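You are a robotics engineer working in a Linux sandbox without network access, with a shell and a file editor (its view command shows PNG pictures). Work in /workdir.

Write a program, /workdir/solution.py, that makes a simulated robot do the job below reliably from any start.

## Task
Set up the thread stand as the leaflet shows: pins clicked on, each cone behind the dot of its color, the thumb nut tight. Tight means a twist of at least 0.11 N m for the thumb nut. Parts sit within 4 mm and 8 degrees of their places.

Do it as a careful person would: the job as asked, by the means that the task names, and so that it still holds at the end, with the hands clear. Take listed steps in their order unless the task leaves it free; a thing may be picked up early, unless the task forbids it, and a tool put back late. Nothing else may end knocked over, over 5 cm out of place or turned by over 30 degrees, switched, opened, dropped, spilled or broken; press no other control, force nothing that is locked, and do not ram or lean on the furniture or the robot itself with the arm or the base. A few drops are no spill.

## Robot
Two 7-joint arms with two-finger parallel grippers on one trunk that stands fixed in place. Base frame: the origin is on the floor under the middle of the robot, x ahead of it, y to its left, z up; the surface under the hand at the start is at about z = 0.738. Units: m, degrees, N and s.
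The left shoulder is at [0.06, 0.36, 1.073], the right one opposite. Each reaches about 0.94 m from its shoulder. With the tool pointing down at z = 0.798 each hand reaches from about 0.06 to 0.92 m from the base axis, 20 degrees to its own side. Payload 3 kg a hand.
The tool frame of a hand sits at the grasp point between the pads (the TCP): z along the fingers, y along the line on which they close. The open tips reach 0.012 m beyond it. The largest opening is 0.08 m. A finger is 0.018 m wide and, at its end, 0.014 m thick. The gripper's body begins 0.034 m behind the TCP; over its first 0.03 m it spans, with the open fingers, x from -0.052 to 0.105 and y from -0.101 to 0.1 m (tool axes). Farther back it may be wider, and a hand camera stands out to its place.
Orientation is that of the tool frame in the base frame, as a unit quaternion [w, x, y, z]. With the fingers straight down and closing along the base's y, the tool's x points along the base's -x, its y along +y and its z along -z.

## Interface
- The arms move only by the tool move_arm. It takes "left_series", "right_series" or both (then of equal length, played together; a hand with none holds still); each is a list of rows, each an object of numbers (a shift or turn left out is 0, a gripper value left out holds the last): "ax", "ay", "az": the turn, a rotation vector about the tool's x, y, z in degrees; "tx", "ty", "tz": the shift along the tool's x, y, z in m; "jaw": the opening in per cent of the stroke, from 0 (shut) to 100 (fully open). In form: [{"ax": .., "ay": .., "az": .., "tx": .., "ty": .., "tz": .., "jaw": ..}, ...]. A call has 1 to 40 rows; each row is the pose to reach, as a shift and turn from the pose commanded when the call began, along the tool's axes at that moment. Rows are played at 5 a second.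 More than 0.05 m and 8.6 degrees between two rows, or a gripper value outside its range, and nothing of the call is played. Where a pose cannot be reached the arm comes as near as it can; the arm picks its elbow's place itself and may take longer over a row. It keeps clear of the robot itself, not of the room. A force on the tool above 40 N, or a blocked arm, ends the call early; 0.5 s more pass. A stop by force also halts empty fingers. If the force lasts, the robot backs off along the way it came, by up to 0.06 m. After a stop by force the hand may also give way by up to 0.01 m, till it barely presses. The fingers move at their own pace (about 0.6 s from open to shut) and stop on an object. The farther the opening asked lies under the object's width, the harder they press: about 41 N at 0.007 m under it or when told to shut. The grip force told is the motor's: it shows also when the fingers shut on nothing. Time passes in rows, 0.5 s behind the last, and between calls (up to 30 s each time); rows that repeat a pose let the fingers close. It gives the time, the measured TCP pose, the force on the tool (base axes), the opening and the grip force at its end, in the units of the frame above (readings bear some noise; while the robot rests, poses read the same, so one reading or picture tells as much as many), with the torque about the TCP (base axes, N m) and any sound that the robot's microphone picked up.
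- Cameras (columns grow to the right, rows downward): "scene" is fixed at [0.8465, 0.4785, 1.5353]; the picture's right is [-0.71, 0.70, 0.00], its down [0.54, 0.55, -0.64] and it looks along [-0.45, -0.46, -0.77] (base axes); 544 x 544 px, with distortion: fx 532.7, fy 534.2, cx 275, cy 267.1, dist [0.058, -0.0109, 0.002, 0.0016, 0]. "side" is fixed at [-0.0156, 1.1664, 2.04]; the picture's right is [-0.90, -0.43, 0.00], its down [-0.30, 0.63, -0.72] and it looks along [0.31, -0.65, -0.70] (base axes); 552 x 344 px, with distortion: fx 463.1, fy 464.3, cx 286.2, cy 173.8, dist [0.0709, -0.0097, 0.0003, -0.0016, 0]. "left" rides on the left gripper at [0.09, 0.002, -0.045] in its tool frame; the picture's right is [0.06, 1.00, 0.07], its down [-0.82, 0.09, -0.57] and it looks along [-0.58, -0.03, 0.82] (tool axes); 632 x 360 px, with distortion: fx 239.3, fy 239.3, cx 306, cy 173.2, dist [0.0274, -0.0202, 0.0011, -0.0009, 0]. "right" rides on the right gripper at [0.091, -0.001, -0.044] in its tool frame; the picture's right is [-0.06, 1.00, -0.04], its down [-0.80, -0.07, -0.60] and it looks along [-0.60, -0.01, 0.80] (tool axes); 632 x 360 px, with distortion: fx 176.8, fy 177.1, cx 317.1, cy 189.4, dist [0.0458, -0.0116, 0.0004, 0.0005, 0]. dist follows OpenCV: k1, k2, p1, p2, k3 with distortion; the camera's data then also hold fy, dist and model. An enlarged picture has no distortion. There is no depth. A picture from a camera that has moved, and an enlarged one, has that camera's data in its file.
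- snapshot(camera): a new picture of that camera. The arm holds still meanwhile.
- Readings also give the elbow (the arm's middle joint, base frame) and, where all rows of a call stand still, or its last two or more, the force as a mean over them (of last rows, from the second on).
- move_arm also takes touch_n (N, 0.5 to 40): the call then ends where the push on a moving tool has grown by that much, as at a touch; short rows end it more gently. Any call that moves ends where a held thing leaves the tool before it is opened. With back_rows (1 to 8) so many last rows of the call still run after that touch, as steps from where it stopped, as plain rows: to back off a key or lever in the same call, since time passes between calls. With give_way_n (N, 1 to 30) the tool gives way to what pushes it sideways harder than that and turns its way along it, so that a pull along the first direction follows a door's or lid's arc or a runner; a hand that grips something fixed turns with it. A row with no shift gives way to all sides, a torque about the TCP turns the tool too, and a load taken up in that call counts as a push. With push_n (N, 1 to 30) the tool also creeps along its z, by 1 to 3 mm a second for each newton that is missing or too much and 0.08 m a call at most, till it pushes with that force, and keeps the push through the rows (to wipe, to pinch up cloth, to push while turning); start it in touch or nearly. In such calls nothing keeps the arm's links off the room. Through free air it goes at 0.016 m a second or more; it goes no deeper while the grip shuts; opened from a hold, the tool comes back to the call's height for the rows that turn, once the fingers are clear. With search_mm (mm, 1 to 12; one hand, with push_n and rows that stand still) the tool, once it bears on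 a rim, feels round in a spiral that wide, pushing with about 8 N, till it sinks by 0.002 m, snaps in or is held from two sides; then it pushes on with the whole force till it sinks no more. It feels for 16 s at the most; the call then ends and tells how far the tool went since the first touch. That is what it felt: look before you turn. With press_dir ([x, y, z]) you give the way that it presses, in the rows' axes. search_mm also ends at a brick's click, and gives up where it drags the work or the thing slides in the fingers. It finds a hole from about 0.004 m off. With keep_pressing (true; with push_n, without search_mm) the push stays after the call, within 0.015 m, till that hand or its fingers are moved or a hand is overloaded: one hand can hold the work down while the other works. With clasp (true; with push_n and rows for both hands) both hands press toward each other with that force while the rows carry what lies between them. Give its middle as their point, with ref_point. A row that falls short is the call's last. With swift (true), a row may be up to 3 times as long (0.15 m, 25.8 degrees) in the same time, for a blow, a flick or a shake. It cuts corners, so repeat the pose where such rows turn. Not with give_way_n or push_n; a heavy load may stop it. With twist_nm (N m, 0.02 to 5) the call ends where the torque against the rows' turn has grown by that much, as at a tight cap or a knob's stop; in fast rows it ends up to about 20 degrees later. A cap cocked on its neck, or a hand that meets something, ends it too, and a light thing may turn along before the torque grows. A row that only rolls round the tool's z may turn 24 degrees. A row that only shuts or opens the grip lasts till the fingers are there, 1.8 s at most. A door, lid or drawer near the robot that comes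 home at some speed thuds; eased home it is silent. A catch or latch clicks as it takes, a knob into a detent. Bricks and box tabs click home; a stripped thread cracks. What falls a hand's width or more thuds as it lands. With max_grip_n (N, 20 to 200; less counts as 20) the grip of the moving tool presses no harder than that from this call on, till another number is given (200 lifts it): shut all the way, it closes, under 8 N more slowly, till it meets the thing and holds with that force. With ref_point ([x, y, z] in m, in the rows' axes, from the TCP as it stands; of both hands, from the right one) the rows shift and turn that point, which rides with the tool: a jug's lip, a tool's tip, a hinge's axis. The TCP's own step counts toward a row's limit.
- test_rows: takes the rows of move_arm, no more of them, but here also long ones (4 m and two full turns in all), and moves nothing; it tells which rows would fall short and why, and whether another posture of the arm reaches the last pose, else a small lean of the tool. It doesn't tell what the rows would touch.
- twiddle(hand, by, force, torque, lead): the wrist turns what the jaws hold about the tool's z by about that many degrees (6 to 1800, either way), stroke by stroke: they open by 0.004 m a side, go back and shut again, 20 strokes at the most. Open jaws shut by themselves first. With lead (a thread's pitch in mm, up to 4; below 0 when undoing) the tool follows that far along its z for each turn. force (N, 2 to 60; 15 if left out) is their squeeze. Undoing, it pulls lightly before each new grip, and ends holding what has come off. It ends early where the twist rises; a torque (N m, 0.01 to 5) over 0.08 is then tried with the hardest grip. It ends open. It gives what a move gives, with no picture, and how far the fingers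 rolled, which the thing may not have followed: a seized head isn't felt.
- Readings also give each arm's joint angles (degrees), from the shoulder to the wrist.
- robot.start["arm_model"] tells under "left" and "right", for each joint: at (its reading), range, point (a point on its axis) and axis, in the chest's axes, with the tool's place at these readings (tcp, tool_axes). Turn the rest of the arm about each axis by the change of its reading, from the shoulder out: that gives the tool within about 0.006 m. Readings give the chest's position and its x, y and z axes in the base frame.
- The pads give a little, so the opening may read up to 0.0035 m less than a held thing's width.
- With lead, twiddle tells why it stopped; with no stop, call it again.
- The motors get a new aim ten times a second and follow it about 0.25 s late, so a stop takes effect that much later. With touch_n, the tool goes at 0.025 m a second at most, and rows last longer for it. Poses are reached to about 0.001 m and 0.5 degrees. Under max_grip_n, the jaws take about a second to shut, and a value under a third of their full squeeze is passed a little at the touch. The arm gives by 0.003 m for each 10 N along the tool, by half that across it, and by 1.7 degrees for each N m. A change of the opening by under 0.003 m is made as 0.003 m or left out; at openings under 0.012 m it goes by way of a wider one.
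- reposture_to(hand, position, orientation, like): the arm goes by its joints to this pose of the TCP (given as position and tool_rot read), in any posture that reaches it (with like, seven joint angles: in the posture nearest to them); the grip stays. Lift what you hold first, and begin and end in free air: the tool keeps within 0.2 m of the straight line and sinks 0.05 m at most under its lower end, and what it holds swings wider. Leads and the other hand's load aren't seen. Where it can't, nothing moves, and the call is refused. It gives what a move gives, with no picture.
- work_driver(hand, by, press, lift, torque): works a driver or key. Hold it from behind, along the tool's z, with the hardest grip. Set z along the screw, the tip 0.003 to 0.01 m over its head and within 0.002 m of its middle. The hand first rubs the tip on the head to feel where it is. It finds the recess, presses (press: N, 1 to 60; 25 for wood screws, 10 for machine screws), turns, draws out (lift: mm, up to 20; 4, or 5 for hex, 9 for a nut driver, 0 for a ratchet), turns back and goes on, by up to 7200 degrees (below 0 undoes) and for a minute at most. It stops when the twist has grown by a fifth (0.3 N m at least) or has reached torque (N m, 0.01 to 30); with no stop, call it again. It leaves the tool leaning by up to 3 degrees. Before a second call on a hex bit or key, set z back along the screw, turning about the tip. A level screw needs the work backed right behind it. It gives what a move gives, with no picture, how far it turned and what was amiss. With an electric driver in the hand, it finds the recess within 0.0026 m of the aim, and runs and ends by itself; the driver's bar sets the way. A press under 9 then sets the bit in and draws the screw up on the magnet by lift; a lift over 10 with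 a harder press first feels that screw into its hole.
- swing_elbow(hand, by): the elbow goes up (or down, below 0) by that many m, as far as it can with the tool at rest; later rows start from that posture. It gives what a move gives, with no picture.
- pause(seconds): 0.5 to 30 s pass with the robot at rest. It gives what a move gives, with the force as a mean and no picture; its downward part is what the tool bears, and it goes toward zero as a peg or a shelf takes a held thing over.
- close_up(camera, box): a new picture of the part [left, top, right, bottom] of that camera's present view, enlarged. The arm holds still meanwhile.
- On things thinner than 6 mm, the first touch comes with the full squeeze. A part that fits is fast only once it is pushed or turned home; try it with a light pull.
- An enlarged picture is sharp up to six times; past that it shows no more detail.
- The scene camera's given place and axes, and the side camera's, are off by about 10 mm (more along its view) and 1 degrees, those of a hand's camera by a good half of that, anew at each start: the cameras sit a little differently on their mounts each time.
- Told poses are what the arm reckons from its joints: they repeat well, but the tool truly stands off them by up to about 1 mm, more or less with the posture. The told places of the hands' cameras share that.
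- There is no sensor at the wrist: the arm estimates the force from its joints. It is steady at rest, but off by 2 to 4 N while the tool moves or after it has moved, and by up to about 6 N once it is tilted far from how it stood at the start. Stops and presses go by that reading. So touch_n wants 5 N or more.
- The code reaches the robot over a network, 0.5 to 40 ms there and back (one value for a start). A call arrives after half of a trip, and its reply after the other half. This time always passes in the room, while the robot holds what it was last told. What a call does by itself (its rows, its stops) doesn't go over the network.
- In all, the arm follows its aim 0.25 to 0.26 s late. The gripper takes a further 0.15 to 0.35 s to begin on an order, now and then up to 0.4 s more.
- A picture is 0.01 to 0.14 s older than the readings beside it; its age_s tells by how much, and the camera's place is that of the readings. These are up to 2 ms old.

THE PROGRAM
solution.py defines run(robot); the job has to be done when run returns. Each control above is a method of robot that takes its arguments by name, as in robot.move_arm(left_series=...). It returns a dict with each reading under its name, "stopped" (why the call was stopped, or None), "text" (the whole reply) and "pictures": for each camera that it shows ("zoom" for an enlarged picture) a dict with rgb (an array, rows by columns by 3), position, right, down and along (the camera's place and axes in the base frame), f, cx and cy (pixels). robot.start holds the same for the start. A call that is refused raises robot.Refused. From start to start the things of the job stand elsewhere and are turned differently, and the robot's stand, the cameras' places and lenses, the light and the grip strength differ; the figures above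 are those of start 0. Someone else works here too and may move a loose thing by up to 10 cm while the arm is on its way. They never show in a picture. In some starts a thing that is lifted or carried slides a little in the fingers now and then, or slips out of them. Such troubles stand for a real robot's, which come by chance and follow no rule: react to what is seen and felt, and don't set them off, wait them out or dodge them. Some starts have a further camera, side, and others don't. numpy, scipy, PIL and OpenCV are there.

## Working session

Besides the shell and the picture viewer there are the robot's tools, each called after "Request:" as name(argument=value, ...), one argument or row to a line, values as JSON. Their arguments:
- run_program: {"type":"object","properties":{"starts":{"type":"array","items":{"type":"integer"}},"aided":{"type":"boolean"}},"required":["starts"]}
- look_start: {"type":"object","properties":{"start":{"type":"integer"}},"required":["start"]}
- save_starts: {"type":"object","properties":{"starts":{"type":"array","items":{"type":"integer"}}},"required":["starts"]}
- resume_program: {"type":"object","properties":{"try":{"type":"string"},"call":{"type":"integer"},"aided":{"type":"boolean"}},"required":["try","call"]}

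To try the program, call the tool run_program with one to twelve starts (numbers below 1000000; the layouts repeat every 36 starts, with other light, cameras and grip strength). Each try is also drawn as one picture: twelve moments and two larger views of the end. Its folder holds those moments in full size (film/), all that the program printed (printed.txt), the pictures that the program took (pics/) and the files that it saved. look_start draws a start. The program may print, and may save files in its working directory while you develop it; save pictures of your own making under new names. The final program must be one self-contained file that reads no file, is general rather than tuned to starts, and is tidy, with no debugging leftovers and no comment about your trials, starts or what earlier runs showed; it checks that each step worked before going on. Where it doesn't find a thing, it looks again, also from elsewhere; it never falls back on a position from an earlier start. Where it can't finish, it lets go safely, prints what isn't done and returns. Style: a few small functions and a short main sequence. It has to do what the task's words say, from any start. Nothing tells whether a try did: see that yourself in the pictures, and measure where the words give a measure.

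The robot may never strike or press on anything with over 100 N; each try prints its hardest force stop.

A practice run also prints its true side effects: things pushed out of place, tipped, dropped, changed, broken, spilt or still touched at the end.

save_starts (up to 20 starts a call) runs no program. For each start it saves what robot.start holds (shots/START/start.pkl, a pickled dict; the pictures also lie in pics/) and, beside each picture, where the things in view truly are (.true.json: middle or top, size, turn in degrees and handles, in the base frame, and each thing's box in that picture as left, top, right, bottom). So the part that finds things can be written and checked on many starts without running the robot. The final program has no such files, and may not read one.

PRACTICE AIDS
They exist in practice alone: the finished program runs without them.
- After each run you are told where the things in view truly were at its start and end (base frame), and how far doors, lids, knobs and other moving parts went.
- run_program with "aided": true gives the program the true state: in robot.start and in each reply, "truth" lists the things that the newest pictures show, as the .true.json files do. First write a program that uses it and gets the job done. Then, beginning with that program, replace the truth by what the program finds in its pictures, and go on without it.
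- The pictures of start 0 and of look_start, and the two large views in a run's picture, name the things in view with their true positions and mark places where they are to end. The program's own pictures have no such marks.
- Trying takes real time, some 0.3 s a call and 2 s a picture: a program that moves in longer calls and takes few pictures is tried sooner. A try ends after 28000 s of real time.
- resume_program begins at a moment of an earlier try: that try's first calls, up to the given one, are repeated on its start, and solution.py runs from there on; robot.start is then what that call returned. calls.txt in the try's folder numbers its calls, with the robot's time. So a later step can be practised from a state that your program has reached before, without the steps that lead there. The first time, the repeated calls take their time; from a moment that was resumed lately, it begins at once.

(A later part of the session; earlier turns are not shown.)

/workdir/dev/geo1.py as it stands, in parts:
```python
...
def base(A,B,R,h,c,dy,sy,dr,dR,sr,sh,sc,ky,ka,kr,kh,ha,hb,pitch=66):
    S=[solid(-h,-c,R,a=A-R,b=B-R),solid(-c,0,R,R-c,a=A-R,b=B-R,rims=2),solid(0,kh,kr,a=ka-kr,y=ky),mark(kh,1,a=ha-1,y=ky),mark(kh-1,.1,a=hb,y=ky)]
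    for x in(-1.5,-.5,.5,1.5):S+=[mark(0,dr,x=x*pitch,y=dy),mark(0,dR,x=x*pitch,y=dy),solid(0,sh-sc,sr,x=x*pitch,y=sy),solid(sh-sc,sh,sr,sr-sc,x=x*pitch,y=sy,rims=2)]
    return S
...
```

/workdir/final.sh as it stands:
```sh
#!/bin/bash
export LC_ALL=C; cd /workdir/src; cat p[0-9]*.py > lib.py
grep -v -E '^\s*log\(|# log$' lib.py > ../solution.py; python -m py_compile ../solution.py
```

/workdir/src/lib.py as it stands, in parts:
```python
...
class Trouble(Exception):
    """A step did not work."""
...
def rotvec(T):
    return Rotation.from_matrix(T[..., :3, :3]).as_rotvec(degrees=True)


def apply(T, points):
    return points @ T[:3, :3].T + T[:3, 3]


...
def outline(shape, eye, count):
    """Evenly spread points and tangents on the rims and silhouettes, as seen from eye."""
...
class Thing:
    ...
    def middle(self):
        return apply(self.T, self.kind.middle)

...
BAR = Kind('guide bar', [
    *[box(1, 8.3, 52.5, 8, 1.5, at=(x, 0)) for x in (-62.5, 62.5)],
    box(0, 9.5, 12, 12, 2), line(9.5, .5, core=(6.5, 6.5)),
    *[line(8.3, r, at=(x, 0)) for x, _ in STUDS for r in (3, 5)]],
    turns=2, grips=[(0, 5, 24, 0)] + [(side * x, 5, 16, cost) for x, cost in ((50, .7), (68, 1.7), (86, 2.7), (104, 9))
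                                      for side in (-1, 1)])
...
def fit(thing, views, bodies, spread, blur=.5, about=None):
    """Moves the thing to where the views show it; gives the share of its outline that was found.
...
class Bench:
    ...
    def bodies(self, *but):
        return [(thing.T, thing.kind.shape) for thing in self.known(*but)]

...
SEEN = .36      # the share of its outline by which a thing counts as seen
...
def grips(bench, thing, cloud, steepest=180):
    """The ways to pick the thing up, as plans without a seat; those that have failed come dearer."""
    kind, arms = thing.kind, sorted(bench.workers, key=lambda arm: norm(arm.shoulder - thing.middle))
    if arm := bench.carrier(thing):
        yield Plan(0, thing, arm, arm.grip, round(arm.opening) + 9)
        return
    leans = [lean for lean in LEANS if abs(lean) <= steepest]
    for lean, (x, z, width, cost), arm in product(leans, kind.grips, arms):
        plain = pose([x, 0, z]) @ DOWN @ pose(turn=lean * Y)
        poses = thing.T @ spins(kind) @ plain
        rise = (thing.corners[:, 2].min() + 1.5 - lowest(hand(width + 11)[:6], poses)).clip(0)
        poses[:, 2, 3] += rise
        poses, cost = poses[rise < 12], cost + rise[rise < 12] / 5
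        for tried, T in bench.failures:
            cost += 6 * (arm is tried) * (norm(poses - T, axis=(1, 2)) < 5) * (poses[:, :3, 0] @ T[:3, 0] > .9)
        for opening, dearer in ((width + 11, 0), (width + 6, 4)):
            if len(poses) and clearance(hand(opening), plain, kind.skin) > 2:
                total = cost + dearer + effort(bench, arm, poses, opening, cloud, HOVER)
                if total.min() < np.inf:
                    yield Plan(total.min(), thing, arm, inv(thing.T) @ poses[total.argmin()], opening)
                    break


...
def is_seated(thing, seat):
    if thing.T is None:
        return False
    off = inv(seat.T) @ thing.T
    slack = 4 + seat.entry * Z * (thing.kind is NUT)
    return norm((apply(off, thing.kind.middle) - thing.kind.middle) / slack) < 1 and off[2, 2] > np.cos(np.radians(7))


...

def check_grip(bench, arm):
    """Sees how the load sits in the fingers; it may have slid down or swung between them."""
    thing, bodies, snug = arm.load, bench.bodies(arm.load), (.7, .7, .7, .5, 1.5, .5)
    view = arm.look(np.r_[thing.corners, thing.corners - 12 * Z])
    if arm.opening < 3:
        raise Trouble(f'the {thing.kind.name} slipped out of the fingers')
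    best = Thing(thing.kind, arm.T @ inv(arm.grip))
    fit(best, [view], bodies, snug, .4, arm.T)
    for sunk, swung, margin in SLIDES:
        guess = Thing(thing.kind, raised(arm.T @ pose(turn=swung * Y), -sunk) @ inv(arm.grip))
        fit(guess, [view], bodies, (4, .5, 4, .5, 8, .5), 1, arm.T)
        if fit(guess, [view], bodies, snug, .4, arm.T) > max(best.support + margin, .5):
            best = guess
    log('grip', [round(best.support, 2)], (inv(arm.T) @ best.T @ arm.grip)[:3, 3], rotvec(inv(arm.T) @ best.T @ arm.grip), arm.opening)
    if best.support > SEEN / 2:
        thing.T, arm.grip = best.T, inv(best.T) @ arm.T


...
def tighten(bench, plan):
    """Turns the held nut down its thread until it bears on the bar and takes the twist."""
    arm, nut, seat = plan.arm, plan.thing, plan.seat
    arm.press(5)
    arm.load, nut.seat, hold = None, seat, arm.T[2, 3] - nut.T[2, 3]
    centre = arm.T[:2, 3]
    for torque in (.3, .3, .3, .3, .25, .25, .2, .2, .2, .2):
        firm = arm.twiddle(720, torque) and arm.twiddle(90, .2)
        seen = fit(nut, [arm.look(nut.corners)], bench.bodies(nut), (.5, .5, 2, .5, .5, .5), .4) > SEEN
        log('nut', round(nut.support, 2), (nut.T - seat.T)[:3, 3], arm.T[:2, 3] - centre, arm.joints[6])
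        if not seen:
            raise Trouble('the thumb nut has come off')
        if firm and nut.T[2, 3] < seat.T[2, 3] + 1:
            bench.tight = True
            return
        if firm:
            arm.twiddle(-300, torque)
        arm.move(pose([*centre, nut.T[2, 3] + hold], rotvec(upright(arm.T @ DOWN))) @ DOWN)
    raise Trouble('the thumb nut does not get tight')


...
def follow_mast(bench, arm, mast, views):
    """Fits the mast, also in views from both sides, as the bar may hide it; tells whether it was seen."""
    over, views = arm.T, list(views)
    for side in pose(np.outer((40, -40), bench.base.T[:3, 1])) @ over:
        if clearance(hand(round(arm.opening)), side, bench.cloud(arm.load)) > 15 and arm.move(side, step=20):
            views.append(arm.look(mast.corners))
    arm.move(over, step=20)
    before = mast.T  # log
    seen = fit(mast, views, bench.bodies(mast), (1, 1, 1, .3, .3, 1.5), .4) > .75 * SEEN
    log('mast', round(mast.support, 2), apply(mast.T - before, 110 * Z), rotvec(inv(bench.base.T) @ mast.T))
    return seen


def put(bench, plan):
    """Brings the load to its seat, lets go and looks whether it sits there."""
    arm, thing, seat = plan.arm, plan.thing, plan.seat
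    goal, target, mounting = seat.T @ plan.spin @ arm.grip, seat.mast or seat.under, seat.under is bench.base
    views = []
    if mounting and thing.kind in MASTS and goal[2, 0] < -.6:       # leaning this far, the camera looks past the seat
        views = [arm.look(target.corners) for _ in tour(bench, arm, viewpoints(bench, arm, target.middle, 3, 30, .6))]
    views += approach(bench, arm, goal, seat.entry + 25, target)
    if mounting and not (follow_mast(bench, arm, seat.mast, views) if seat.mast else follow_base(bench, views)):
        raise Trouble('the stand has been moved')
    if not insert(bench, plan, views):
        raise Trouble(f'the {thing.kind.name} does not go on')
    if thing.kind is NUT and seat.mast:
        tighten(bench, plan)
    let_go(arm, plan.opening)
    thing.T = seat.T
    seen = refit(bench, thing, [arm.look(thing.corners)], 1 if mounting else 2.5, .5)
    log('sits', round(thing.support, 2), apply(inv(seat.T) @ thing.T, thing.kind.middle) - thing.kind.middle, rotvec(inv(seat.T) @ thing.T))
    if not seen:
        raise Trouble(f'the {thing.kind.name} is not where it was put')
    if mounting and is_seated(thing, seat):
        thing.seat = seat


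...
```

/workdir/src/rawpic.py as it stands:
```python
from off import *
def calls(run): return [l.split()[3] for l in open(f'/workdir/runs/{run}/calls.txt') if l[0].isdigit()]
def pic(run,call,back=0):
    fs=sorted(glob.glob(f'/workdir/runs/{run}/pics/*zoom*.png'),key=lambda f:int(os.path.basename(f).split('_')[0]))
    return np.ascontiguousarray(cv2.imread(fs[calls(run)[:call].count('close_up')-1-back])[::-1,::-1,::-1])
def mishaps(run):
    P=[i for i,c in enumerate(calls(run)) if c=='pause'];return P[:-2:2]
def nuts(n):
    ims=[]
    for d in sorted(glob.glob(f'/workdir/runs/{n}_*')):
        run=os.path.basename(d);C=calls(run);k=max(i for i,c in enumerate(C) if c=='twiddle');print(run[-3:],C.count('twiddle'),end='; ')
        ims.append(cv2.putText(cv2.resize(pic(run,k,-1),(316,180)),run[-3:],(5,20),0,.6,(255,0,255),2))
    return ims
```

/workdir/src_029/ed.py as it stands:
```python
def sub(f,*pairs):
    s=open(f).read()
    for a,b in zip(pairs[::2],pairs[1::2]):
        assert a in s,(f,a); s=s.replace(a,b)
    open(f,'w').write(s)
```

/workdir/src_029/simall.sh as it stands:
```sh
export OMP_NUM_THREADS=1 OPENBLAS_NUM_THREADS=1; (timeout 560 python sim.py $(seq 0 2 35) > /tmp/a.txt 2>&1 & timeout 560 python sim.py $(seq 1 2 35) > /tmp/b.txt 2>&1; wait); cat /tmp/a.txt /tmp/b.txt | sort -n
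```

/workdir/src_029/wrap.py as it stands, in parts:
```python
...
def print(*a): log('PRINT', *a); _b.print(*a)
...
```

```bash
cd /workdir/src && python - <<'E'
from ed import sub
sub('p7_job.py',"""    before = mast.T  # log
    seen = fit(mast, views, bench.bodies(mast), (1, 1, 1, .3, .3, 1.5), .4) > .75 * SEEN
    log('mast', round(mast.support, 2), apply(mast.T - before, 110 * Z), rotvec(inv(bench.base.T) @ mast.T))
    return seen
""","""    return fit(mast, views, bench.bodies(mast), (1, 1, 1, .3, .3, 1.5), .4) > .75 * SEEN
""",
"""    thing.T = seat.T
    seen = refit""","""    thing.T, thing.seat = seat.T, seat if mounting else None
    seen = refit""",
"""    if not seen:
        raise Trouble(f'the {thing.kind.name} is not where it was put')
    if mounting and is_seated(thing, seat):
        thing.seat = seat
""","""    if not seen or (mounting and not is_seated(thing, seat)):
        raise Trouble(f'the {thing.kind.name} is not where it was put')
""",
"""def check_grip(bench, arm):
""",'''def edge_on(thing, view):
    """Whether it is the bar, seen so flat that any line in the picture fits its outline."""
    return thing.kind is BAR and abs((inv(thing.T) @ view.camera)[2, 3] - BAR.middle[2]) < 18


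def check_grip(bench, arm):
''',
"""> max(best.support + margin, .5):
""","""> max(best.support + margin, .5) and not edge_on(guess, view):
""")
sub('p6_plan.py',"""cost + rise[rise < 12] / 5
""","""cost + rise[rise < 12] / 5 + 6 * (kind is BAR and lean < -20)
""")
E
export LC_ALL=C; cat p[0-9]*.py > lib.py; awk 'length>120 && !/log\(/{print FILENAME": "FNR": "length}' p[0-9]*.py; bash simall.sh | awk -F'|' '{print $1, $NF, ($0~/FAIL/?"FAIL":"")}' | tr '\n' ';'
```

```text
0   49s ;1   45s ;2   39s ;3   64s ;4   81s ;5   57s ;6   75s ;7   46s ;8   29s ;9   l:12 43s ;10   55s ;11   44s ;12   63s ;13   59s ;14   52s ;15   24s ;16   95s ;17   44s ;19   42s ;21   42s ;
```

```bash
cd /workdir && ./final.sh && diff final_029.py solution.py; rm -rf src_030; mkdir src_030; cp src/*.py src_030/; cp solution.py final_030.py; df -h /workdir | tail -1
```

```text
905c905
<         poses, cost = poses[rise < 12], cost + rise[rise < 12] / 5
---
>         poses, cost = poses[rise < 12], cost + rise[rise < 12] / 5 + 6 * (kind is BAR and lean < -20)
1012a1013,1017
> def edge_on(thing, view):
>     """Whether it is the bar, seen so flat that any line in the picture fits its outline."""
>     return thing.kind is BAR and abs((inv(thing.T) @ view.camera)[2, 3] - BAR.middle[2]) < 18
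> 
> 
1024c1029
<         if fit(guess, [view], bodies, snug, .4, arm.T) > max(best.support + margin, .5):
---
>         if fit(guess, [view], bodies, snug, .4, arm.T) > max(best.support + margin, .5) and not edge_on(guess, view):
1137,1138c1142
<     seen = fit(mast, views, bench.bodies(mast), (1, 1, 1, .3, .3, 1.5), .4) > .75 * SEEN
<     return seen
---
>     return fit(mast, views, bench.bodies(mast), (1, 1, 1, .3, .3, 1.5), .4) > .75 * SEEN
1156c1160
<     thing.T = seat.T
---
>     thing.T, thing.seat = seat.T, seat if mounting else None
1158c1162
<     if not seen:
---
>     if not seen or (mounting and not is_seated(thing, seat)):
1160,1161d1163
<     if mounting and is_seated(thing, seat):
<         thing.seat = seat
/dev/vda        252G   13G   69G  16% /
```

Request:
run_program(
  starts=[261,262,263,264,265,266,267,268,269,270,271,283],
)

```text
start 261: the program ran to its end; ended at 1211 s after 691 calls; force stops 0; side effects: none; picture: runs/031_start261/film.png
truly, at the start (base frame, m): thread stand base middle [0.499, -0.067, 0.774], turned -89.0 degrees; cone holder middle [0.386, -0.414, 0.77], turned 149.0 degrees; red thread cone middle [0.45, 0.164, 0.793], turned 48.0 degrees; cone holder middle [0.464, -0.269, 0.773], turned 97.0 degrees; blue thread cone middle [0.578, 0.149, 0.793], turned 35.0 degrees; cone holder middle [0.423, -0.303, 0.773], turned 39.0 degrees; yellow thread cone middle [0.526, 0.262, 0.793], turned -175.0 degrees; cone holder middle [0.658, -0.4, 0.771], turned -16.0 degrees; black thread cone middle [0.386, 0.24, 0.793], turned 77.0 degrees; lower mast middle [0.633, -0.264, 0.81], turned -88.0 degrees; upper mast middle [0.635, -0.344, 0.818], turned -79.0 degrees; thread guide bar middle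 [0.642, -0.072, 0.767], turned -77.0 degrees; spool pin middle [0.38, 0.076, 0.763], turned 4.0 degrees; spool pin middle [0.379, 0.003, 0.763], turned 137.0 degrees; spool pin middle [0.373, -0.104, 0.763], turned -48.0 degrees; spool pin middle [0.377, -0.175, 0.794], turned -95.0 degrees
truly, at the end (base frame, m): thread stand base middle [0.499, -0.067, 0.774], turned -89.0 degrees; cone holder middle [0.482, -0.166, 0.804], turned -136.0 degrees; red thread cone middle [0.478, 0.033, 0.828], turned 3.0 degrees; cone holder middle [0.48, -0.033, 0.805], turned -6.0 degrees; blue thread cone middle [0.48, -0.033, 0.828], turned 4.0 degrees; cone holder middle [0.482, -0.1, 0.804], turned 28.0 degrees; yellow thread cone middle [0.481, -0.101, 0.828], turned 140.0 degrees; cone holder middle [0.479, 0.032, 0.804], turned 90.0 degrees; black thread cone middle [0.481, -0.165, 0.828], turned -57.0 degrees; lower mast middle [0.543, -0.066, 0.829], turned 4.0 degrees; upper mast middle [0.543, -0.066, 0.927], turned 4.0 degrees; thread guide bar middle [0.543, -0.066, 0.974], turned -91.0 degrees; spool pin middle [0.482, -0.1, 0.813], turned -4.0 degrees; spool pin middle [0.482, -0.166, 0.812], turned -59.0 degrees; spool pin middle [0.48, 0.032, 0.813], turned 10.0 degrees; spool pin middle [0.48, -0.034, 0.813], turned -67.0 degrees

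start 262: the program ran to its end; ended at 2575 s after 2082 calls; force stops 0; side effects: none; picture: runs/031_start262/film.png
truly, at the start (base frame, m): thread stand base middle [0.518, 0.298, 0.768], turned -108.0 degrees; cone holder middle [0.338, 0.091, 0.767], turned -11.0 degrees; red thread cone middle [0.613, 0.507, 0.787], turned -141.0 degrees; cone holder middle [0.319, 0.023, 0.767], turned -5.0 degrees; blue thread cone middle [0.503, 0.556, 0.787], turned -58.0 degrees; cone holder middle [0.497, 0.005, 0.767], turned -35.0 degrees; yellow thread cone middle [0.559, 0.633, 0.787], turned 24.0 degrees; cone holder middle [0.398, 0.326, 0.767], turned 8.0 degrees; black thread cone middle [0.478, 0.614, 0.787], turned -50.0 degrees; lower mast middle [0.612, 0.087, 0.804], turned 83.0 degrees; upper mast middle [0.603, 0.008, 0.812], turned 83.0 degrees; thread guide bar middle [0.646, 0.327, 0.761], turned -107.0 degrees; spool pin middle [0.403, 0.469, 0.758], turned -126.0 degrees; spool pin middle [0.391, 0.395, 0.788], turned -10.0 degrees; spool pin middle [0.361, 0.258, 0.757], turned -145.0 degrees; spool pin middle [0.356, 0.163, 0.757], turned -176.0 degrees
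truly, at the end (base frame, m): thread stand base middle [0.518, 0.297, 0.768], turned -108.0 degrees; cone holder middle [0.472, 0.209, 0.799], turned 5.0 degrees; red thread cone middle [0.53, 0.396, 0.822], turned -83.0 degrees; cone holder middle [0.531, 0.396, 0.799], turned -33.0 degrees; blue thread cone middle [0.511, 0.335, 0.822], turned -119.0 degrees; cone holder middle [0.511, 0.334, 0.799], turned -112.0 degrees; yellow thread cone middle [0.491, 0.272, 0.822], turned -5.0 degrees; cone holder middle [0.491, 0.271, 0.799], turned -7.0 degrees; black thread cone middle [0.472, 0.209, 0.822], turned -110.0 degrees; lower mast middle [0.56, 0.284, 0.823], turned 163.0 degrees; upper mast middle [0.559, 0.285, 0.921], turned 163.0 degrees; thread guide bar middle [0.559, 0.284, 0.968], turned 73.0 degrees; spool pin middle [0.511, 0.334, 0.807], turned -169.0 degrees; spool pin middle [0.531, 0.397, 0.807], turned -25.0 degrees; spool pin middle [0.492, 0.271, 0.807], turned -33.0 degrees; spool pin middle [0.472, 0.209, 0.807], turned -76.0 degrees
the hand was stopped over the pin; looking again
the cone does not go on; looking again
the cone does not go on; looking again
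the cone does not go on; looking again
the cone does not go on; looking again
the left hand was stopped on its way, or lost its load; looking again
the cone does not go on; looking again
the cone does not go on; looking again
the cone does not go on; looking again
the cone does not go on; looking again
the cone does not go on; looking again
the left hand was stopped on its way, or lost its load; looking again
the next thumb nut cannot be found or reached; looking again
the next thumb nut cannot be found or reached; looking again
the next thumb nut cannot be found or reached; looking again
the next thumb nut cannot be found or reached; looking again
the next thumb nut cannot be found or reached; looking again
the next thumb nut cannot be found or reached; looking again
the next thumb nut cannot be found or reached; looking again
the next thumb nut cannot be found or reached; looking again
Giving up: the next thumb nut cannot be found or reached
Not done: thumb nut not mounted
Not done: the thumb nut is not tight

start 263: the program ran to its end; ended at 1170 s after 659 calls; force stops 0; side effects: none; picture: runs/031_start263/film.png
truly, at the start (base frame, m): thread stand base middle [0.623, -0.078, 0.763], turned 92.0 degrees; cone holder middle [0.498, -0.257, 0.762], turned -172.0 degrees; red thread cone middle [0.634, 0.217, 0.782], turned -145.0 degrees; cone holder middle [0.474, -0.313, 0.762], turned -65.0 degrees; blue thread cone middle [0.576, 0.325, 0.782], turned -2.0 degrees; cone holder middle [0.635, -0.314, 0.762], turned 8.0 degrees; yellow thread cone middle [0.703, 0.229, 0.782], turned -99.0 degrees; cone holder middle [0.548, -0.251, 0.762], turned -28.0 degrees; black thread cone middle [0.661, 0.302, 0.782], turned -13.0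 degrees; lower mast middle [0.738, -0.299, 0.799], turned -174.0 degrees; upper mast middle [0.744, -0.219, 0.807], turned 86.0 degrees; thread guide bar middle [0.769, -0.011, 0.756], turned 81.0 degrees; spool pin middle [0.511, 0.17, 0.753], turned 133.0 degrees; spool pin middle [0.523, 0.089, 0.753], turned -30.0 degrees; spool pin middle [0.505, 0.013, 0.753], turned -12.0 degrees; spool pin middle [0.493, -0.15, 0.753], turned 4.0 degrees
truly, at the end (base frame, m): thread stand base middle [0.623, -0.078, 0.763], turned 92.0 degrees; cone holder middle [0.639, -0.045, 0.793], turned 69.0 degrees; red thread cone middle [0.646, -0.177, 0.817], turned 110.0 degrees; cone holder middle [0.637, 0.022, 0.794], turned -171.0 degrees; blue thread cone middle [0.642, -0.112, 0.817], turned -122.0 degrees; cone holder middle [0.642, -0.111, 0.794], turned -66.0 degrees; yellow thread cone middle [0.64, -0.045, 0.817], turned -129.0 degrees; cone holder middle [0.645, -0.176, 0.793], turned 47.0 degrees; black thread cone middle [0.636, 0.021, 0.817], turned -13.0 degrees; lower mast middle [0.579, -0.08, 0.818], turned 179.0 degrees; upper mast middle [0.579, -0.08, 0.916], turned -177.0 degrees; thread guide bar middle [0.579, -0.08, 0.963], turned 90.0 degrees; spool pin middle [0.637, 0.021, 0.802], turned 93.0 degrees; spool pin middle [0.642, -0.111, 0.802], turned 167.0 degrees; spool pin middle [0.645, -0.176, 0.802], turned -119.0 degrees; spool pin middle [0.64, -0.045, 0.802], turned -43.0 degrees

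start 264: the program ran to its end; ended at 1300 s after 754 calls; force stops 0; side effects: none; picture: runs/031_start264/film.png
truly, at the start (base frame, m): thread stand base middle [0.57, -0.085, 0.767], turned -103.0 degrees; cone holder middle [0.487, -0.27, 0.766], turned 29.0 degrees; red thread cone middle [0.508, 0.146, 0.785], turned 97.0 degrees; cone holder middle [0.385, -0.238, 0.766], turned 7.0 degrees; blue thread cone middle [0.642, 0.096, 0.785], turned 84.0 degrees; cone holder middle [0.447, -0.375, 0.766], turned -16.0 degrees; yellow thread cone middle [0.524, 0.211, 0.785], turned 16.0 degrees; cone holder middle [0.656, -0.44, 0.766], turned 167.0 degrees; black thread cone middle [0.588, 0.189, 0.785], turned 35.0 degrees; lower mast middle [0.667, -0.317, 0.803], turned 6.0 degrees; upper mast middle [0.661, -0.397, 0.81], turned 86.0 degrees; thread guide bar middle [0.68, -0.074, 0.758], turned 67.0 degrees; spool pin middle [0.458, 0.069, 0.756], turned -47.0 degrees; spool pin middle [0.456, -0.026, 0.756], turned -87.0 degrees; spool pin middle [0.437, -0.122, 0.756], turned 126.0 degrees; spool pin middle [0.441, -0.224, 0.756], turned -155.0 degrees
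truly, at the end (base frame, m): thread stand base middle [0.57, -0.085, 0.767], turned -103.0 degrees; cone holder middle [0.56, -0.049, 0.797], turned -31.0 degrees; red thread cone middle [0.573, 0.015, 0.82], turned 128.0 degrees; cone holder middle [0.545, -0.113, 0.797], turned 21.0 degrees; blue thread cone middle [0.561, -0.049, 0.82], turned -80.0 degrees; cone holder middle [0.573, 0.015, 0.797], turned -165.0 degrees; yellow thread cone middle [0.546, -0.112, 0.82], turned -73.0 degrees; cone holder middle [0.531, -0.178, 0.797], turned -115.0 degrees; black thread cone middle [0.532, -0.177, 0.82], turned -55.0 degrees; lower mast middle [0.613, -0.095, 0.822], turned 74.0 degrees; upper mast middle [0.613, -0.095, 0.919], turned 169.0 degrees; thread guide bar middle [0.613, -0.095, 0.967], turned 75.0 degrees; spool pin middle [0.559, -0.049, 0.805], turned -25.0 degrees; spool pin middle [0.574, 0.015, 0.805], turned 78.0 degrees; spool pin middle [0.531, -0.178, 0.805], turned 68.0 degrees; spool pin middle [0.545, -0.114, 0.805], turned -26.0 degrees
the pin did not come up; looking again
the cone did not come up; looking again

start 265: the program ran to its end; ended at 1334 s after 748 calls; force stops 0; side effects: none; picture: runs/031_start265/film.png
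truly, at the start (base frame, m): thread stand base middle [0.699, 0.111, 0.758], turned -131.0 degrees; cone holder middle [0.568, -0.064, 0.757], turned 61.0 degrees; red thread cone middle [0.921, 0.315, 0.776], turned -116.0 degrees; cone holder middle [0.403, 0.003, 0.757], turned -93.0 degrees; blue thread cone middle [0.81, 0.374, 0.776], turned 18.0 degrees; cone holder middle [0.59, -0.282, 0.754], turned -143.0 degrees; yellow thread cone middle [0.882, 0.214, 0.776], turned -88.0 degrees; cone holder middle [0.52, 0.066, 0.757], turned -29.0 degrees; black thread cone middle [0.81, 0.269, 0.776], turned -37.0 degrees; lower mast middle [0.649, -0.149, 0.794], turned -44.0 degrees; upper mast middle [0.598, -0.21, 0.801], turned -44.0 degrees; thread guide bar middle [0.771, 0.014, 0.748], turned -119.0 degrees; spool pin middle [0.651, 0.26, 0.778], turned 111.0 degrees; spool pin middle [0.599, 0.219, 0.778], turned 60.0 degrees; spool pin middle [0.587, 0.161, 0.747], turned 161.0 degrees; spool pin middle [0.52, 0.123, 0.778], turned -11.0 degrees
truly, at the end (base frame, m): thread stand base middle [0.699, 0.111, 0.758], turned -131.0 degrees; cone holder middle [0.622, 0.048, 0.788], turned -119.0 degrees; red thread cone middle [0.749, 0.198, 0.811], turned 139.0 degrees; cone holder middle [0.706, 0.147, 0.788], turned 72.0 degrees; blue thread cone middle [0.707, 0.147, 0.811], turned -11.0 degrees; cone holder middle [0.75, 0.198, 0.788], turned -52.0 degrees; yellow thread cone middle [0.664, 0.095, 0.811], turned -178.0 degrees; cone holder middle [0.664, 0.096, 0.788], turned 119.0 degrees; black thread cone middle [0.621, 0.047, 0.811], turned -111.0 degrees; lower mast middle [0.732, 0.082, 0.813], turned 45.0 degrees; upper mast middle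 [0.732, 0.082, 0.91], turned -131.0 degrees; thread guide bar middle [0.732, 0.082, 0.958], turned -132.0 degrees; spool pin middle [0.621, 0.047, 0.796], turned -70.0 degrees; spool pin middle [0.664, 0.097, 0.796], turned 177.0 degrees; spool pin middle [0.75, 0.198, 0.796], turned 95.0 degrees; spool pin middle [0.707, 0.147, 0.796], turned 124.0 degrees
the pin did not come up; looking again
the left hand was stopped on its way, or lost its load; looking again

start 266: the program ran to its end; ended at 1632 s after 991 calls; force stops 1, the hardest at 40 N; side effects: none; picture: runs/031_start266/film.png
truly, at the start (base frame, m): thread stand base middle [0.558, 0.113, 0.776], turned -103.0 degrees; cone holder middle [0.502, -0.091, 0.775], turned 161.0 degrees; red thread cone middle [0.632, 0.285, 0.795], turned 115.0 degrees; cone holder middle [0.488, -0.25, 0.775], turned -162.0 degrees; blue thread cone middle [0.581, 0.405, 0.795], turned 177.0 degrees; cone holder middle [0.632, -0.093, 0.775], turned -123.0 degrees; yellow thread cone middle [0.523, 0.308, 0.795], turned -167.0 degrees; cone holder middle [0.556, -0.129, 0.775], turned 19.0 degrees; black thread cone middle [0.494, 0.366, 0.795], turned 77.0 degrees; lower mast middle [0.711, -0.123, 0.812], turned -98.0 degrees; upper mast middle [0.714, -0.202, 0.82], turned -95.0 degrees; thread guide bar middle [0.708, 0.098, 0.769], turned -88.0 degrees; spool pin middle [0.439, 0.263, 0.765], turned 38.0 degrees; spool pin middle [0.449, 0.161, 0.765], turned -89.0 degrees; spool pin middle [0.432, 0.098, 0.765], turned 108.0 degrees; spool pin middle [0.452, -0.055, 0.765], turned 37.0 degrees
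truly, at the end (base frame, m): thread stand base middle [0.557, 0.113, 0.776], turned -103.0 degrees; cone holder middle [0.562, 0.213, 0.806], turned 71.0 degrees; red thread cone middle [0.562, 0.212, 0.83], turned 85.0 degrees; cone holder middle [0.547, 0.15, 0.806], turned 17.0 degrees; blue thread cone middle [0.547, 0.149, 0.83], turned -139.0 degrees; cone holder middle [0.517, 0.021, 0.806], turned -101.0 degrees; yellow thread cone middle [0.531, 0.086, 0.83], turned -137.0 degrees; cone holder middle [0.531, 0.086, 0.806], turned 168.0 degrees; black thread cone middle [0.517, 0.021, 0.83], turned 60.0 degrees; lower mast middle [0.6, 0.103, 0.831], turned 163.0 degrees; upper mast middle [0.6, 0.103, 0.929], turned -15.0 degrees; thread guide bar middle [0.6, 0.103, 0.976], turned -106.0 degrees; spool pin middle [0.532, 0.085, 0.814], turned -15.0 degrees; spool pin middle [0.547, 0.15, 0.814], turned -14.0 degrees; spool pin middle [0.516, 0.021, 0.814], turned -16.0 degrees; spool pin middle [0.562, 0.214, 0.814], turned 32.0 degrees
the pin does not go on; looking again
the hand was stopped over the pin; looking again
the holder did not come up; looking again
the left hand was stopped on its way, or lost its load; looking again

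start 267: the program ran to its end; ended at 1233 s after 717 calls; force stops 0; side effects: none; picture: runs/031_start267/film.png
truly, at the start (base frame, m): thread stand base middle [0.562, 0.041, 0.767], turned -67.0 degrees; cone holder middle [0.521, -0.164, 0.766], turned 72.0 degrees; red thread cone middle [0.445, 0.283, 0.785], turned -127.0 degrees; cone holder middle [0.651, -0.259, 0.766], turned -48.0 degrees; blue thread cone middle [0.35, 0.239, 0.785], turned -19.0 degrees; cone holder middle [0.592, -0.162, 0.766], turned -119.0 degrees; yellow thread cone middle [0.518, 0.262, 0.785], turned -16.0 degrees; cone holder middle [0.688, -0.112, 0.766], turned -58.0 degrees; black thread cone middle [0.397, 0.196, 0.785], turned 113.0 degrees; lower mast middle [0.807, -0.081, 0.803], turned 44.0 degrees; upper mast middle [0.851, -0.147, 0.81], turned 115.0 degrees; thread guide bar middle [0.692, 0.086, 0.76], turned 136.0 degrees; spool pin middle [0.418, 0.026, 0.787], turned 163.0 degrees; spool pin middle [0.448, -0.001, 0.787], turned -85.0 degrees; spool pin middle [0.494, -0.055, 0.787], turned -137.0 degrees; spool pin middle [0.52, -0.112, 0.787], turned 86.0 degrees
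truly, at the end (base frame, m): thread stand base middle [0.562, 0.041, 0.767], turned -67.0 degrees; cone holder middle [0.507, 0.126, 0.797], turned -108.0 degrees; red thread cone middle [0.508, 0.126, 0.821], turned 23.0 degrees; cone holder middle [0.558, 0.004, 0.797], turned -2.0 degrees; blue thread cone middle [0.532, 0.064, 0.82], turned -96.0 degrees; cone holder middle [0.533, 0.065, 0.797], turned 16.0 degrees; yellow thread cone middle [0.558, 0.004, 0.82], turned -46.0 degrees; cone holder middle [0.584, -0.057, 0.797], turned -161.0 degrees; black thread cone middle [0.584, -0.058, 0.821], turned 23.0 degrees; lower mast middle [0.603, 0.058, 0.822], turned -160.0 degrees; upper mast middle [0.603, 0.058, 0.919], turned -157.0 degrees; thread guide bar middle [0.603, 0.058, 0.967], turned 110.0 degrees; spool pin middle [0.507, 0.126, 0.806], turned 117.0 degrees; spool pin middle [0.584, -0.057, 0.805], turned 1.0 degrees; spool pin middle [0.558, 0.004, 0.805], turned 174.0 degrees; spool pin middle [0.533, 0.065, 0.805], turned -135.0 degrees

start 268: the program ran to its end; ended at 1313 s after 732 calls; force stops 0; side effects: none; picture: runs/031_start268/film.png
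truly, at the start (base frame, m): thread stand base middle [0.633, -0.102, 0.771], turned -145.0 degrees; cone holder middle [0.456, -0.191, 0.77], turned 174.0 degrees; red thread cone middle [0.834, 0.126, 0.789], turned -79.0 degrees; cone holder middle [0.342, -0.207, 0.77], turned 59.0 degrees; blue thread cone middle [0.88, 0.015, 0.789], turned -139.0 degrees; cone holder middle [0.562, -0.265, 0.77], turned -97.0 degrees; yellow thread cone middle [0.852, -0.056, 0.789], turned 87.0 degrees; cone holder middle [0.499, -0.252, 0.77], turned 34.0 degrees; black thread cone middle [0.791, 0.04, 0.789], turned -68.0 degrees; lower mast middle [0.515, -0.332, 0.807], turned -45.0 degrees; upper mast middle [0.449, -0.378, 0.815], turned -46.0 degrees; thread guide bar middle [0.687, -0.208, 0.764], turned 42.0 degrees; spool pin middle [0.67, 0.085, 0.76], turned 41.0 degrees; spool pin middle [0.566, 0.036, 0.791], turned 35.0 degrees; spool pin middle [0.523, -0.015, 0.76], turned 171.0 degrees; spool pin middle [0.459, -0.065, 0.76], turned 106.0 degrees
truly, at the end (base frame, m): thread stand base middle [0.633, -0.102, 0.771], turned -145.0 degrees; cone holder middle [0.704, -0.03, 0.801], turned -52.0 degrees; red thread cone middle [0.705, -0.031, 0.824], turned -109.0 degrees; cone holder middle [0.542, -0.144, 0.801], turned 74.0 degrees; blue thread cone middle [0.65, -0.068, 0.825], turned -169.0 degrees; cone holder middle [0.65, -0.068, 0.801], turned 69.0 degrees; yellow thread cone middle [0.595, -0.107, 0.824], turned -93.0 degrees; cone holder middle [0.596, -0.106, 0.801], turned 33.0 degrees; black thread cone middle [0.543, -0.144, 0.824], turned -158.0 degrees; lower mast middle [0.658, -0.138, 0.826], turned -58.0 degrees; upper mast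 middle [0.658, -0.138, 0.924], turned -54.0 degrees; thread guide bar middle [0.658, -0.138, 0.971], turned 34.0 degrees; spool pin middle [0.65, -0.067, 0.809], turned 110.0 degrees; spool pin middle [0.703, -0.03, 0.809], turned 169.0 degrees; spool pin middle [0.595, -0.106, 0.809], turned -70.0 degrees; spool pin middle [0.542, -0.145, 0.809], turned -54.0 degrees
the pin did not come up; looking again
the cone has been moved; looking again

start 269: the program ran to its end; ended at 1292 s after 742 calls; force stops 0; side effects: none; picture: runs/031_start269/film.png
truly, at the start (base frame, m): thread stand base middle [0.702, 0.091, 0.77], turned -136.0 degrees; cone holder middle [0.487, 0.007, 0.769], turned -48.0 degrees; red thread cone middle [0.845, 0.225, 0.789], turned 53.0 degrees; cone holder middle [0.393, -0.07, 0.769], turned 6.0 degrees; blue thread cone middle [0.764, 0.412, 0.789], turned -151.0 degrees; cone holder middle [0.432, 0.027, 0.767], turned 70.0 degrees; yellow thread cone middle [0.863, 0.359, 0.789], turned -76.0 degrees; cone holder middle [0.472, -0.144, 0.769], turned -75.0 degrees; black thread cone middle [0.783, 0.284, 0.789], turned 16.0 degrees; lower mast middle [0.678, -0.151, 0.806], turned 58.0 degrees; upper mast middle [0.65, -0.193, 0.813], turned 30.0 degrees; thread guide bar middle [0.788, 0.018, 0.763], turned -126.0 degrees; spool pin middle [0.619, 0.25, 0.759], turned -72.0 degrees; spool pin middle [0.591, 0.206, 0.79], turned -30.0 degrees; spool pin middle [0.545, 0.127, 0.759], turned 132.0 degrees; spool pin middle [0.509, 0.068, 0.759], turned -173.0 degrees
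truly, at the end (base frame, m): thread stand base middle [0.703, 0.091, 0.77], turned -136.0 degrees; cone holder middle [0.619, 0.036, 0.801], turned 132.0 degrees; red thread cone middle [0.762, 0.171, 0.824], turned 38.0 degrees; cone holder middle [0.762, 0.171, 0.8], turned -97.0 degrees; blue thread cone middle [0.715, 0.126, 0.824], turned -15.0 degrees; cone holder middle [0.667, 0.081, 0.8], turned 7.0 degrees; yellow thread cone middle [0.666, 0.08, 0.824], turned -106.0 degrees; cone holder middle [0.715, 0.126, 0.801], turned -43.0 degrees; black thread cone middle [0.619, 0.035, 0.824], turned 166.0 degrees; lower mast middle [0.733, 0.059, 0.825], turned -49.0 degrees; upper mast middle [0.733, 0.059, 0.923], turned -135.0 degrees; thread guide bar middle [0.733, 0.059, 0.97], turned -139.0 degrees; spool pin middle [0.666, 0.081, 0.808], turned 103.0 degrees; spool pin middle [0.619, 0.035, 0.809], turned 116.0 degrees; spool pin middle [0.714, 0.126, 0.809], turned 116.0 degrees; spool pin middle [0.762, 0.172, 0.808], turned 119.0 degrees
the holder has been moved; looking again

start 270: the program ran to its end; ended at 1247 s after 698 calls; force stops 0; side effects: none; picture: runs/031_start270/film.png
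truly, at the start (base frame, m): thread stand base middle [0.669, 0.091, 0.769], turned -103.0 degrees; cone holder middle [0.686, -0.256, 0.768], turned 13.0 degrees; red thread cone middle [0.77, 0.367, 0.787], turned 113.0 degrees; cone holder middle [0.467, -0.221, 0.768], turned -111.0 degrees; blue thread cone middle [0.651, 0.372, 0.787], turned -38.0 degrees; cone holder middle [0.621, -0.082, 0.768], turned 89.0 degrees; yellow thread cone middle [0.761, 0.269, 0.787], turned 13.0 degrees; cone holder middle [0.689, -0.122, 0.768], turned 15.0 degrees; black thread cone middle [0.66, 0.286, 0.787], turned 30.0 degrees; lower mast middle [0.745, -0.156, 0.805], turned 178.0 degrees; upper mast middle [0.729, -0.234, 0.813], turned -92.0 degrees; thread guide bar middle [0.78, 0.037, 0.76], turned -87.0 degrees; spool pin middle [0.577, 0.258, 0.758], turned -22.0 degrees; spool pin middle [0.56, 0.127, 0.758], turned 36.0 degrees; spool pin middle [0.511, 0.065, 0.789], turned -140.0 degrees; spool pin middle [0.532, -0.002, 0.789], turned -125.0 degrees
truly, at the end (base frame, m): thread stand base middle [0.669, 0.091, 0.769], turned -103.0 degrees; cone holder middle [0.673, 0.191, 0.799], turned 58.0 degrees; red thread cone middle [0.672, 0.191, 0.822], turned 8.0 degrees; cone holder middle [0.644, 0.062, 0.799], turned 143.0 degrees; blue thread cone middle [0.659, 0.126, 0.822], turned 53.0 degrees; cone holder middle [0.63, -0.002, 0.799], turned 59.0 degrees; yellow thread cone middle [0.645, 0.061, 0.823], turned -46.0 degrees; cone holder middle [0.658, 0.127, 0.799], turned -152.0 degrees; black thread cone middle [0.63, -0.003, 0.822], turned 31.0 degrees; lower mast middle [0.713, 0.082, 0.824], turned 78.0 degrees; upper mast middle [0.713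, 0.082, 0.922], turned -100.0 degrees; thread guide bar middle [0.713, 0.082, 0.969], turned -105.0 degrees; spool pin middle [0.645, 0.062, 0.807], turned 121.0 degrees; spool pin middle [0.659, 0.127, 0.807], turned 138.0 degrees; spool pin middle [0.673, 0.191, 0.807], turned 8.0 degrees; spool pin middle [0.63, -0.002, 0.807], turned 81.0 degrees
the cone has been moved; looking again

start 271: the program ran to its end; ended at 474 s after 797 calls; force stops 1, the hardest at 40 N; side effects: thread pin0 is still touched; picture: runs/031_start271/film.png
truly, at the start (base frame, m): thread stand base middle [0.591, 0.372, 0.777], turned -99.0 degrees; cone holder middle [0.669, 0.229, 0.776], turned 83.0 degrees; red thread cone middle [0.699, 0.584, 0.795], turned 90.0 degrees; cone holder middle [0.399, 0.136, 0.776], turned -160.0 degrees; blue thread cone middle [0.531, 0.72, 0.795], turned -41.0 degrees; cone holder middle [0.508, 0.16, 0.776], turned -139.0 degrees; yellow thread cone middle [0.62, 0.665, 0.795], turned 96.0 degrees; cone holder middle [0.499, 0.092, 0.776], turned -6.0 degrees; black thread cone middle [0.572, 0.586, 0.795], turned 136.0 degrees; lower mast middle [0.657, 0.077, 0.813], turned 162.0 degrees; upper mast middle [0.669, 0.156, 0.82], turned -108.0 degrees; thread guide bar middle [0.706, 0.373, 0.77], turned -99.0 degrees; spool pin middle [0.477, 0.564, 0.766], turned -107.0 degrees; spool pin middle [0.453, 0.476, 0.766], turned -100.0 degrees; spool pin middle [0.447, 0.43, 0.766], turned 25.0 degrees; spool pin middle [0.418, 0.297, 0.765], turned 144.0 degrees
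truly, at the end (base frame, m): thread stand base middle [0.591, 0.372, 0.777], turned -99.0 degrees; cone holder middle [0.669, 0.229, 0.776], turned 83.0 degrees; red thread cone middle [0.699, 0.584, 0.795], turned 90.0 degrees; cone holder middle [0.399, 0.136, 0.776], turned -160.0 degrees; blue thread cone middle [0.531, 0.72, 0.795], turned -41.0 degrees; cone holder middle [0.508, 0.16, 0.776], turned -139.0 degrees; yellow thread cone middle [0.62, 0.665, 0.795], turned 96.0 degrees; cone holder middle [0.499, 0.092, 0.776], turned -6.0 degrees; black thread cone middle [0.572, 0.586, 0.795], turned 136.0 degrees; lower mast middle [0.657, 0.077, 0.813], turned 162.0 degrees; upper mast middle [0.669, 0.156, 0.82], turned -108.0 degrees; thread guide bar middle [0.706, 0.373, 0.77], turned -99.0 degrees; spool pin middle [0.559, 0.279, 1.077], turned 124.0 degrees; spool pin middle [0.453, 0.476, 0.766], turned -100.0 degrees; spool pin middle [0.447, 0.43, 0.766], turned 25.0 degrees; spool pin middle [0.589, 0.473, 0.815], turned 67.0 degrees
the pin did not come up; looking again
it found no way there; nothing moved; looking again
the base was not found; looking again
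the base was not found; looking again
the base was not found; looking again
the base was not found; looking again
the base was not found; looking again
the base was not found; looking again
Giving up: the base was not found
Not done: pin not mounted
Not done: pin not mounted
Not done: pin not mounted
Not done: holder not mounted
Not done: holder not mounted
Not done: holder not mounted
Not done: holder not mounted
Not done: cone not mounted
Not done: cone not mounted
Not done: cone not mounted
Not done: cone not mounted
Not done: lower mast not mounted
Not done: upper mast not mounted
Not done: guide bar not mounted
Not done: thumb nut not mounted
Not done: the thumb nut is not tight

start 283: the program ran to its end; ended at 1253 s after 707 calls; force stops 0; side effects: none; picture: runs/031_start283/film.png
truly, at the start (base frame, m): thread stand base middle [0.653, -0.052, 0.774], turned -143.0 degrees; cone holder middle [0.504, -0.042, 0.773], turned -6.0 degrees; red thread cone middle [0.887, 0.105, 0.793], turned -162.0 degrees; cone holder middle [0.365, -0.233, 0.773], turned -135.0 degrees; blue thread cone middle [0.817, 0.209, 0.793], turned 26.0 degrees; cone holder middle [0.56, -0.362, 0.773], turned 112.0 degrees; yellow thread cone middle [0.788, 0.126, 0.793], turned 82.0 degrees; cone holder middle [0.473, -0.321, 0.773], turned -47.0 degrees; black thread cone middle [0.888, 0.031, 0.793], turned -51.0 degrees; lower mast middle [0.512, -0.363, 0.81], turned -38.0 degrees; upper mast middle [0.571, -0.31, 0.818], turned -147.0 degrees; thread guide bar middle [0.726, -0.156, 0.767], turned 43.0 degrees; spool pin middle [0.64, 0.101, 0.794], turned 178.0 degrees; spool pin middle [0.596, 0.062, 0.794], turned 109.0 degrees;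 spool pin middle [0.518, 0.003, 0.794], turned -153.0 degrees; spool pin middle [0.449, -0.097, 0.763], turned 170.0 degrees
truly, at the end (base frame, m): thread stand base middle [0.653, -0.052, 0.774], turned -143.0 degrees; cone holder middle [0.722, 0.022, 0.804], turned 130.0 degrees; red thread cone middle [0.722, 0.023, 0.828], turned -145.0 degrees; cone holder middle [0.668, -0.018, 0.804], turned -94.0 degrees; blue thread cone middle [0.667, -0.018, 0.828], turned 57.0 degrees; cone holder middle [0.564, -0.097, 0.804], turned 112.0 degrees; yellow thread cone middle [0.617, -0.057, 0.828], turned -23.0 degrees; cone holder middle [0.617, -0.057, 0.804], turned 118.0 degrees; black thread cone middle [0.563, -0.097, 0.827], turned -20.0 degrees; lower mast middle [0.68, -0.087, 0.829], turned 32.0 degrees; upper mast middle [0.68, -0.087, 0.927], turned 35.0 degrees; thread guide bar middle [0.68, -0.087, 0.974], turned 35.0 degrees; spool pin middle [0.669, -0.018, 0.812], turned 146.0 degrees; spool pin middle [0.722, 0.022, 0.812], turned -85.0 degrees; spool pin middle [0.616, -0.057, 0.812], turned -17.0 degrees; spool pin middle [0.563, -0.097, 0.812], turned -112.0 degrees
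the holder has been moved; looking again
the left hand was stopped on its way, or lost its load; looking again
```

View /workdir/runs/031_start271/film.png

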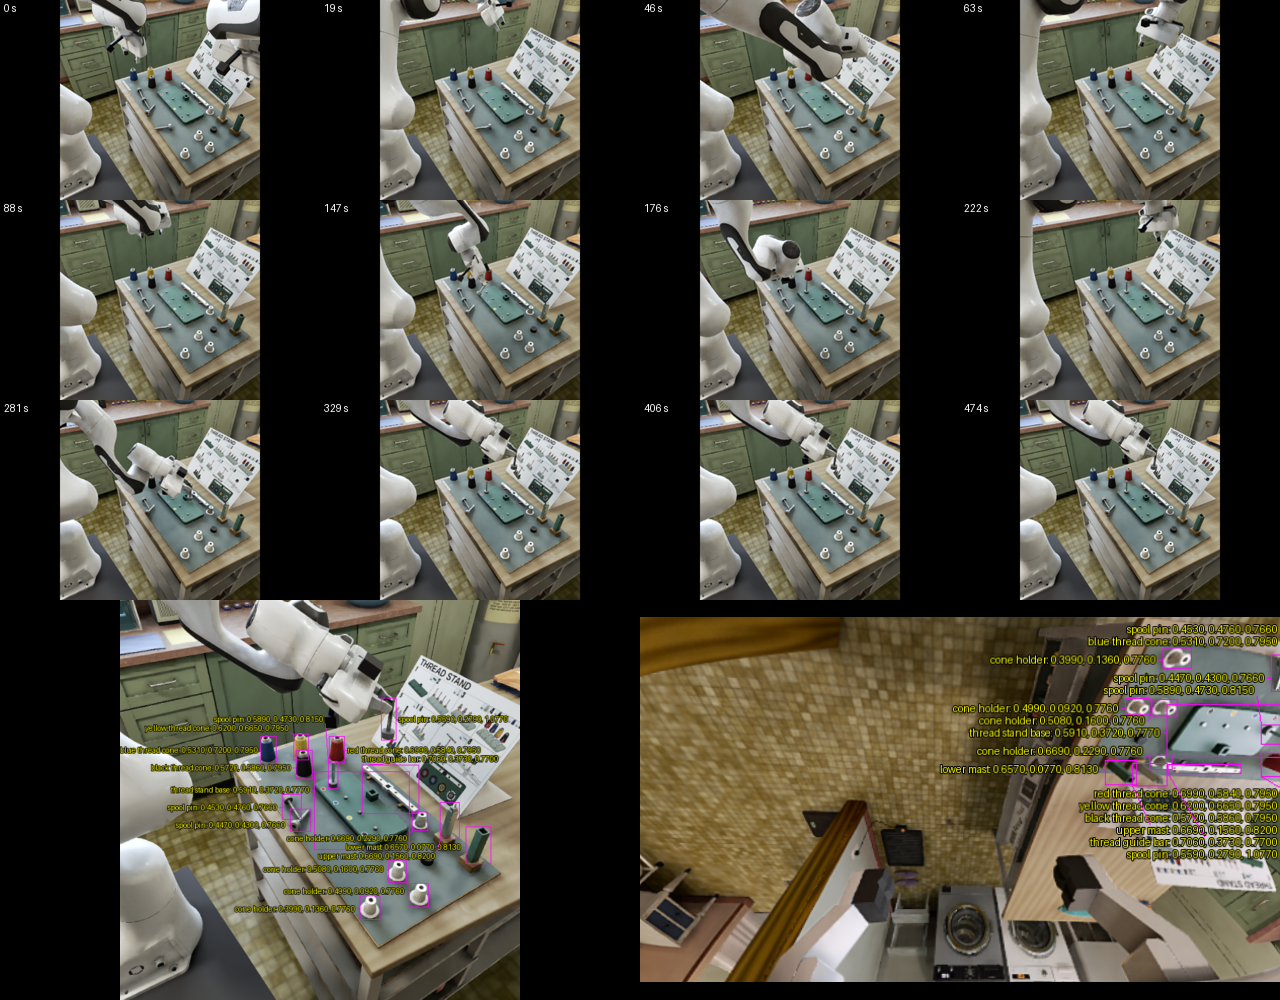

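```bash
cd /workdir/src && cat > seq.py <<'E'
from rawpic import *
def seq(run,a,b):
    L=[l.split() for l in open(f'/workdir/runs/{run}/calls.txt') if l[0].isdigit()]
    o=[]
    for p,l in zip(L[a-2:b-1],L[a-1:b]):
        o.append(f"{l[0]}{l[3][0]}"+(f"{float(l[1])-float(p[1]):.1f}" if l[3][0] in 'mrsp' else '')+(' '.join(l[4:])[:70].join('[]') if l[4:] else ''))
    print(' '.join(o))
if __name__=='__main__':
    run=sys.argv[1];print(mishaps(run))
    for a,b in zip(sys.argv[2::2],sys.argv[3::2]): seq(run,int(a),int(b))
E
python seq.py 031_start271 125 330
```

```text
[130, 201, 244, 287, 330, 373, 416, 459]
125m1.7 126c 127m4.0 128m1.1 129m1.7 130m0.7 131p1.0 132m1.1 133m2.3 134p1.0 135m0.8 136t 137m4.3 138c 139c 140c 141c 142t 143m5.2 144m2.0 145c 146c 147c 148c 149t 150m3.7 151c 152c 153c 154c 155t 156m5.1 157m1.3 158c 159c 160c 161c 162t 163m3.1 164c 165c 166c 167c 168t 169m5.2 170m2.1 171c 172c 173c 174c 175t 176m2.5 177c 178c 179c 180c 181t 182m5.1 183m1.8 184c 185c 186c 187c 188m29.4 189t 190m2.7 191c 192m1.7 193c 194m4.2 195m1.1 196m3.3 197c 198t 199m4.5 200s1.0 201m1.9 202p1.0 203p1.1 204m0.7 205t 206m1.1 207t 208m1.1 209t 210m1.1 211t 212m1.1 213t 214m1.2 215t 216m1.1 217t 218m1.1 219t 220m1.1 221t 222m1.2 223t 224m1.1 225t 226m1.2 227t 228m1.1 229t 230m1.1 231t 232m1.1 233t 234m1.1 235t 236m1.1 237t 238m1.1 239t 240m1.1 241t 242m1.1 243t 244m1.1 245p1.1 246p1.0 247m0.7 248t 249m1.1 250t 251m1.1 252t 253m1.1 254t 255m1.1 256t 257m1.1 258t 259m1.1 260t 261m1.1 262t 263m1.1 264t 265m1.1 266t 267m1.2 268t 269m1.1 270t 271m1.1 272t 273m1.1 274t 275m1.1 276t 277m1.1 278t 279m1.1 280t 281m1.1 282t 283m1.1 284t 285m1.1 286t 287m1.1 288p1.0 289p1.0 290m0.7 291t 292m1.1 293t 294m1.1 295t 296m1.2 297t 298m1.1 299t 300m1.1 301t 302m1.1 303t 304m1.1 305t 306m1.1 307t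 308m1.1 309t 310m1.1 311t 312m1.1 313t 314m1.1 315t 316m1.1 317t 318m1.1 319t 320m1.2 321t 322m1.1 323t 324m1.1 325t 326m1.2 327t 328m1.1 329t 330m1.2
```

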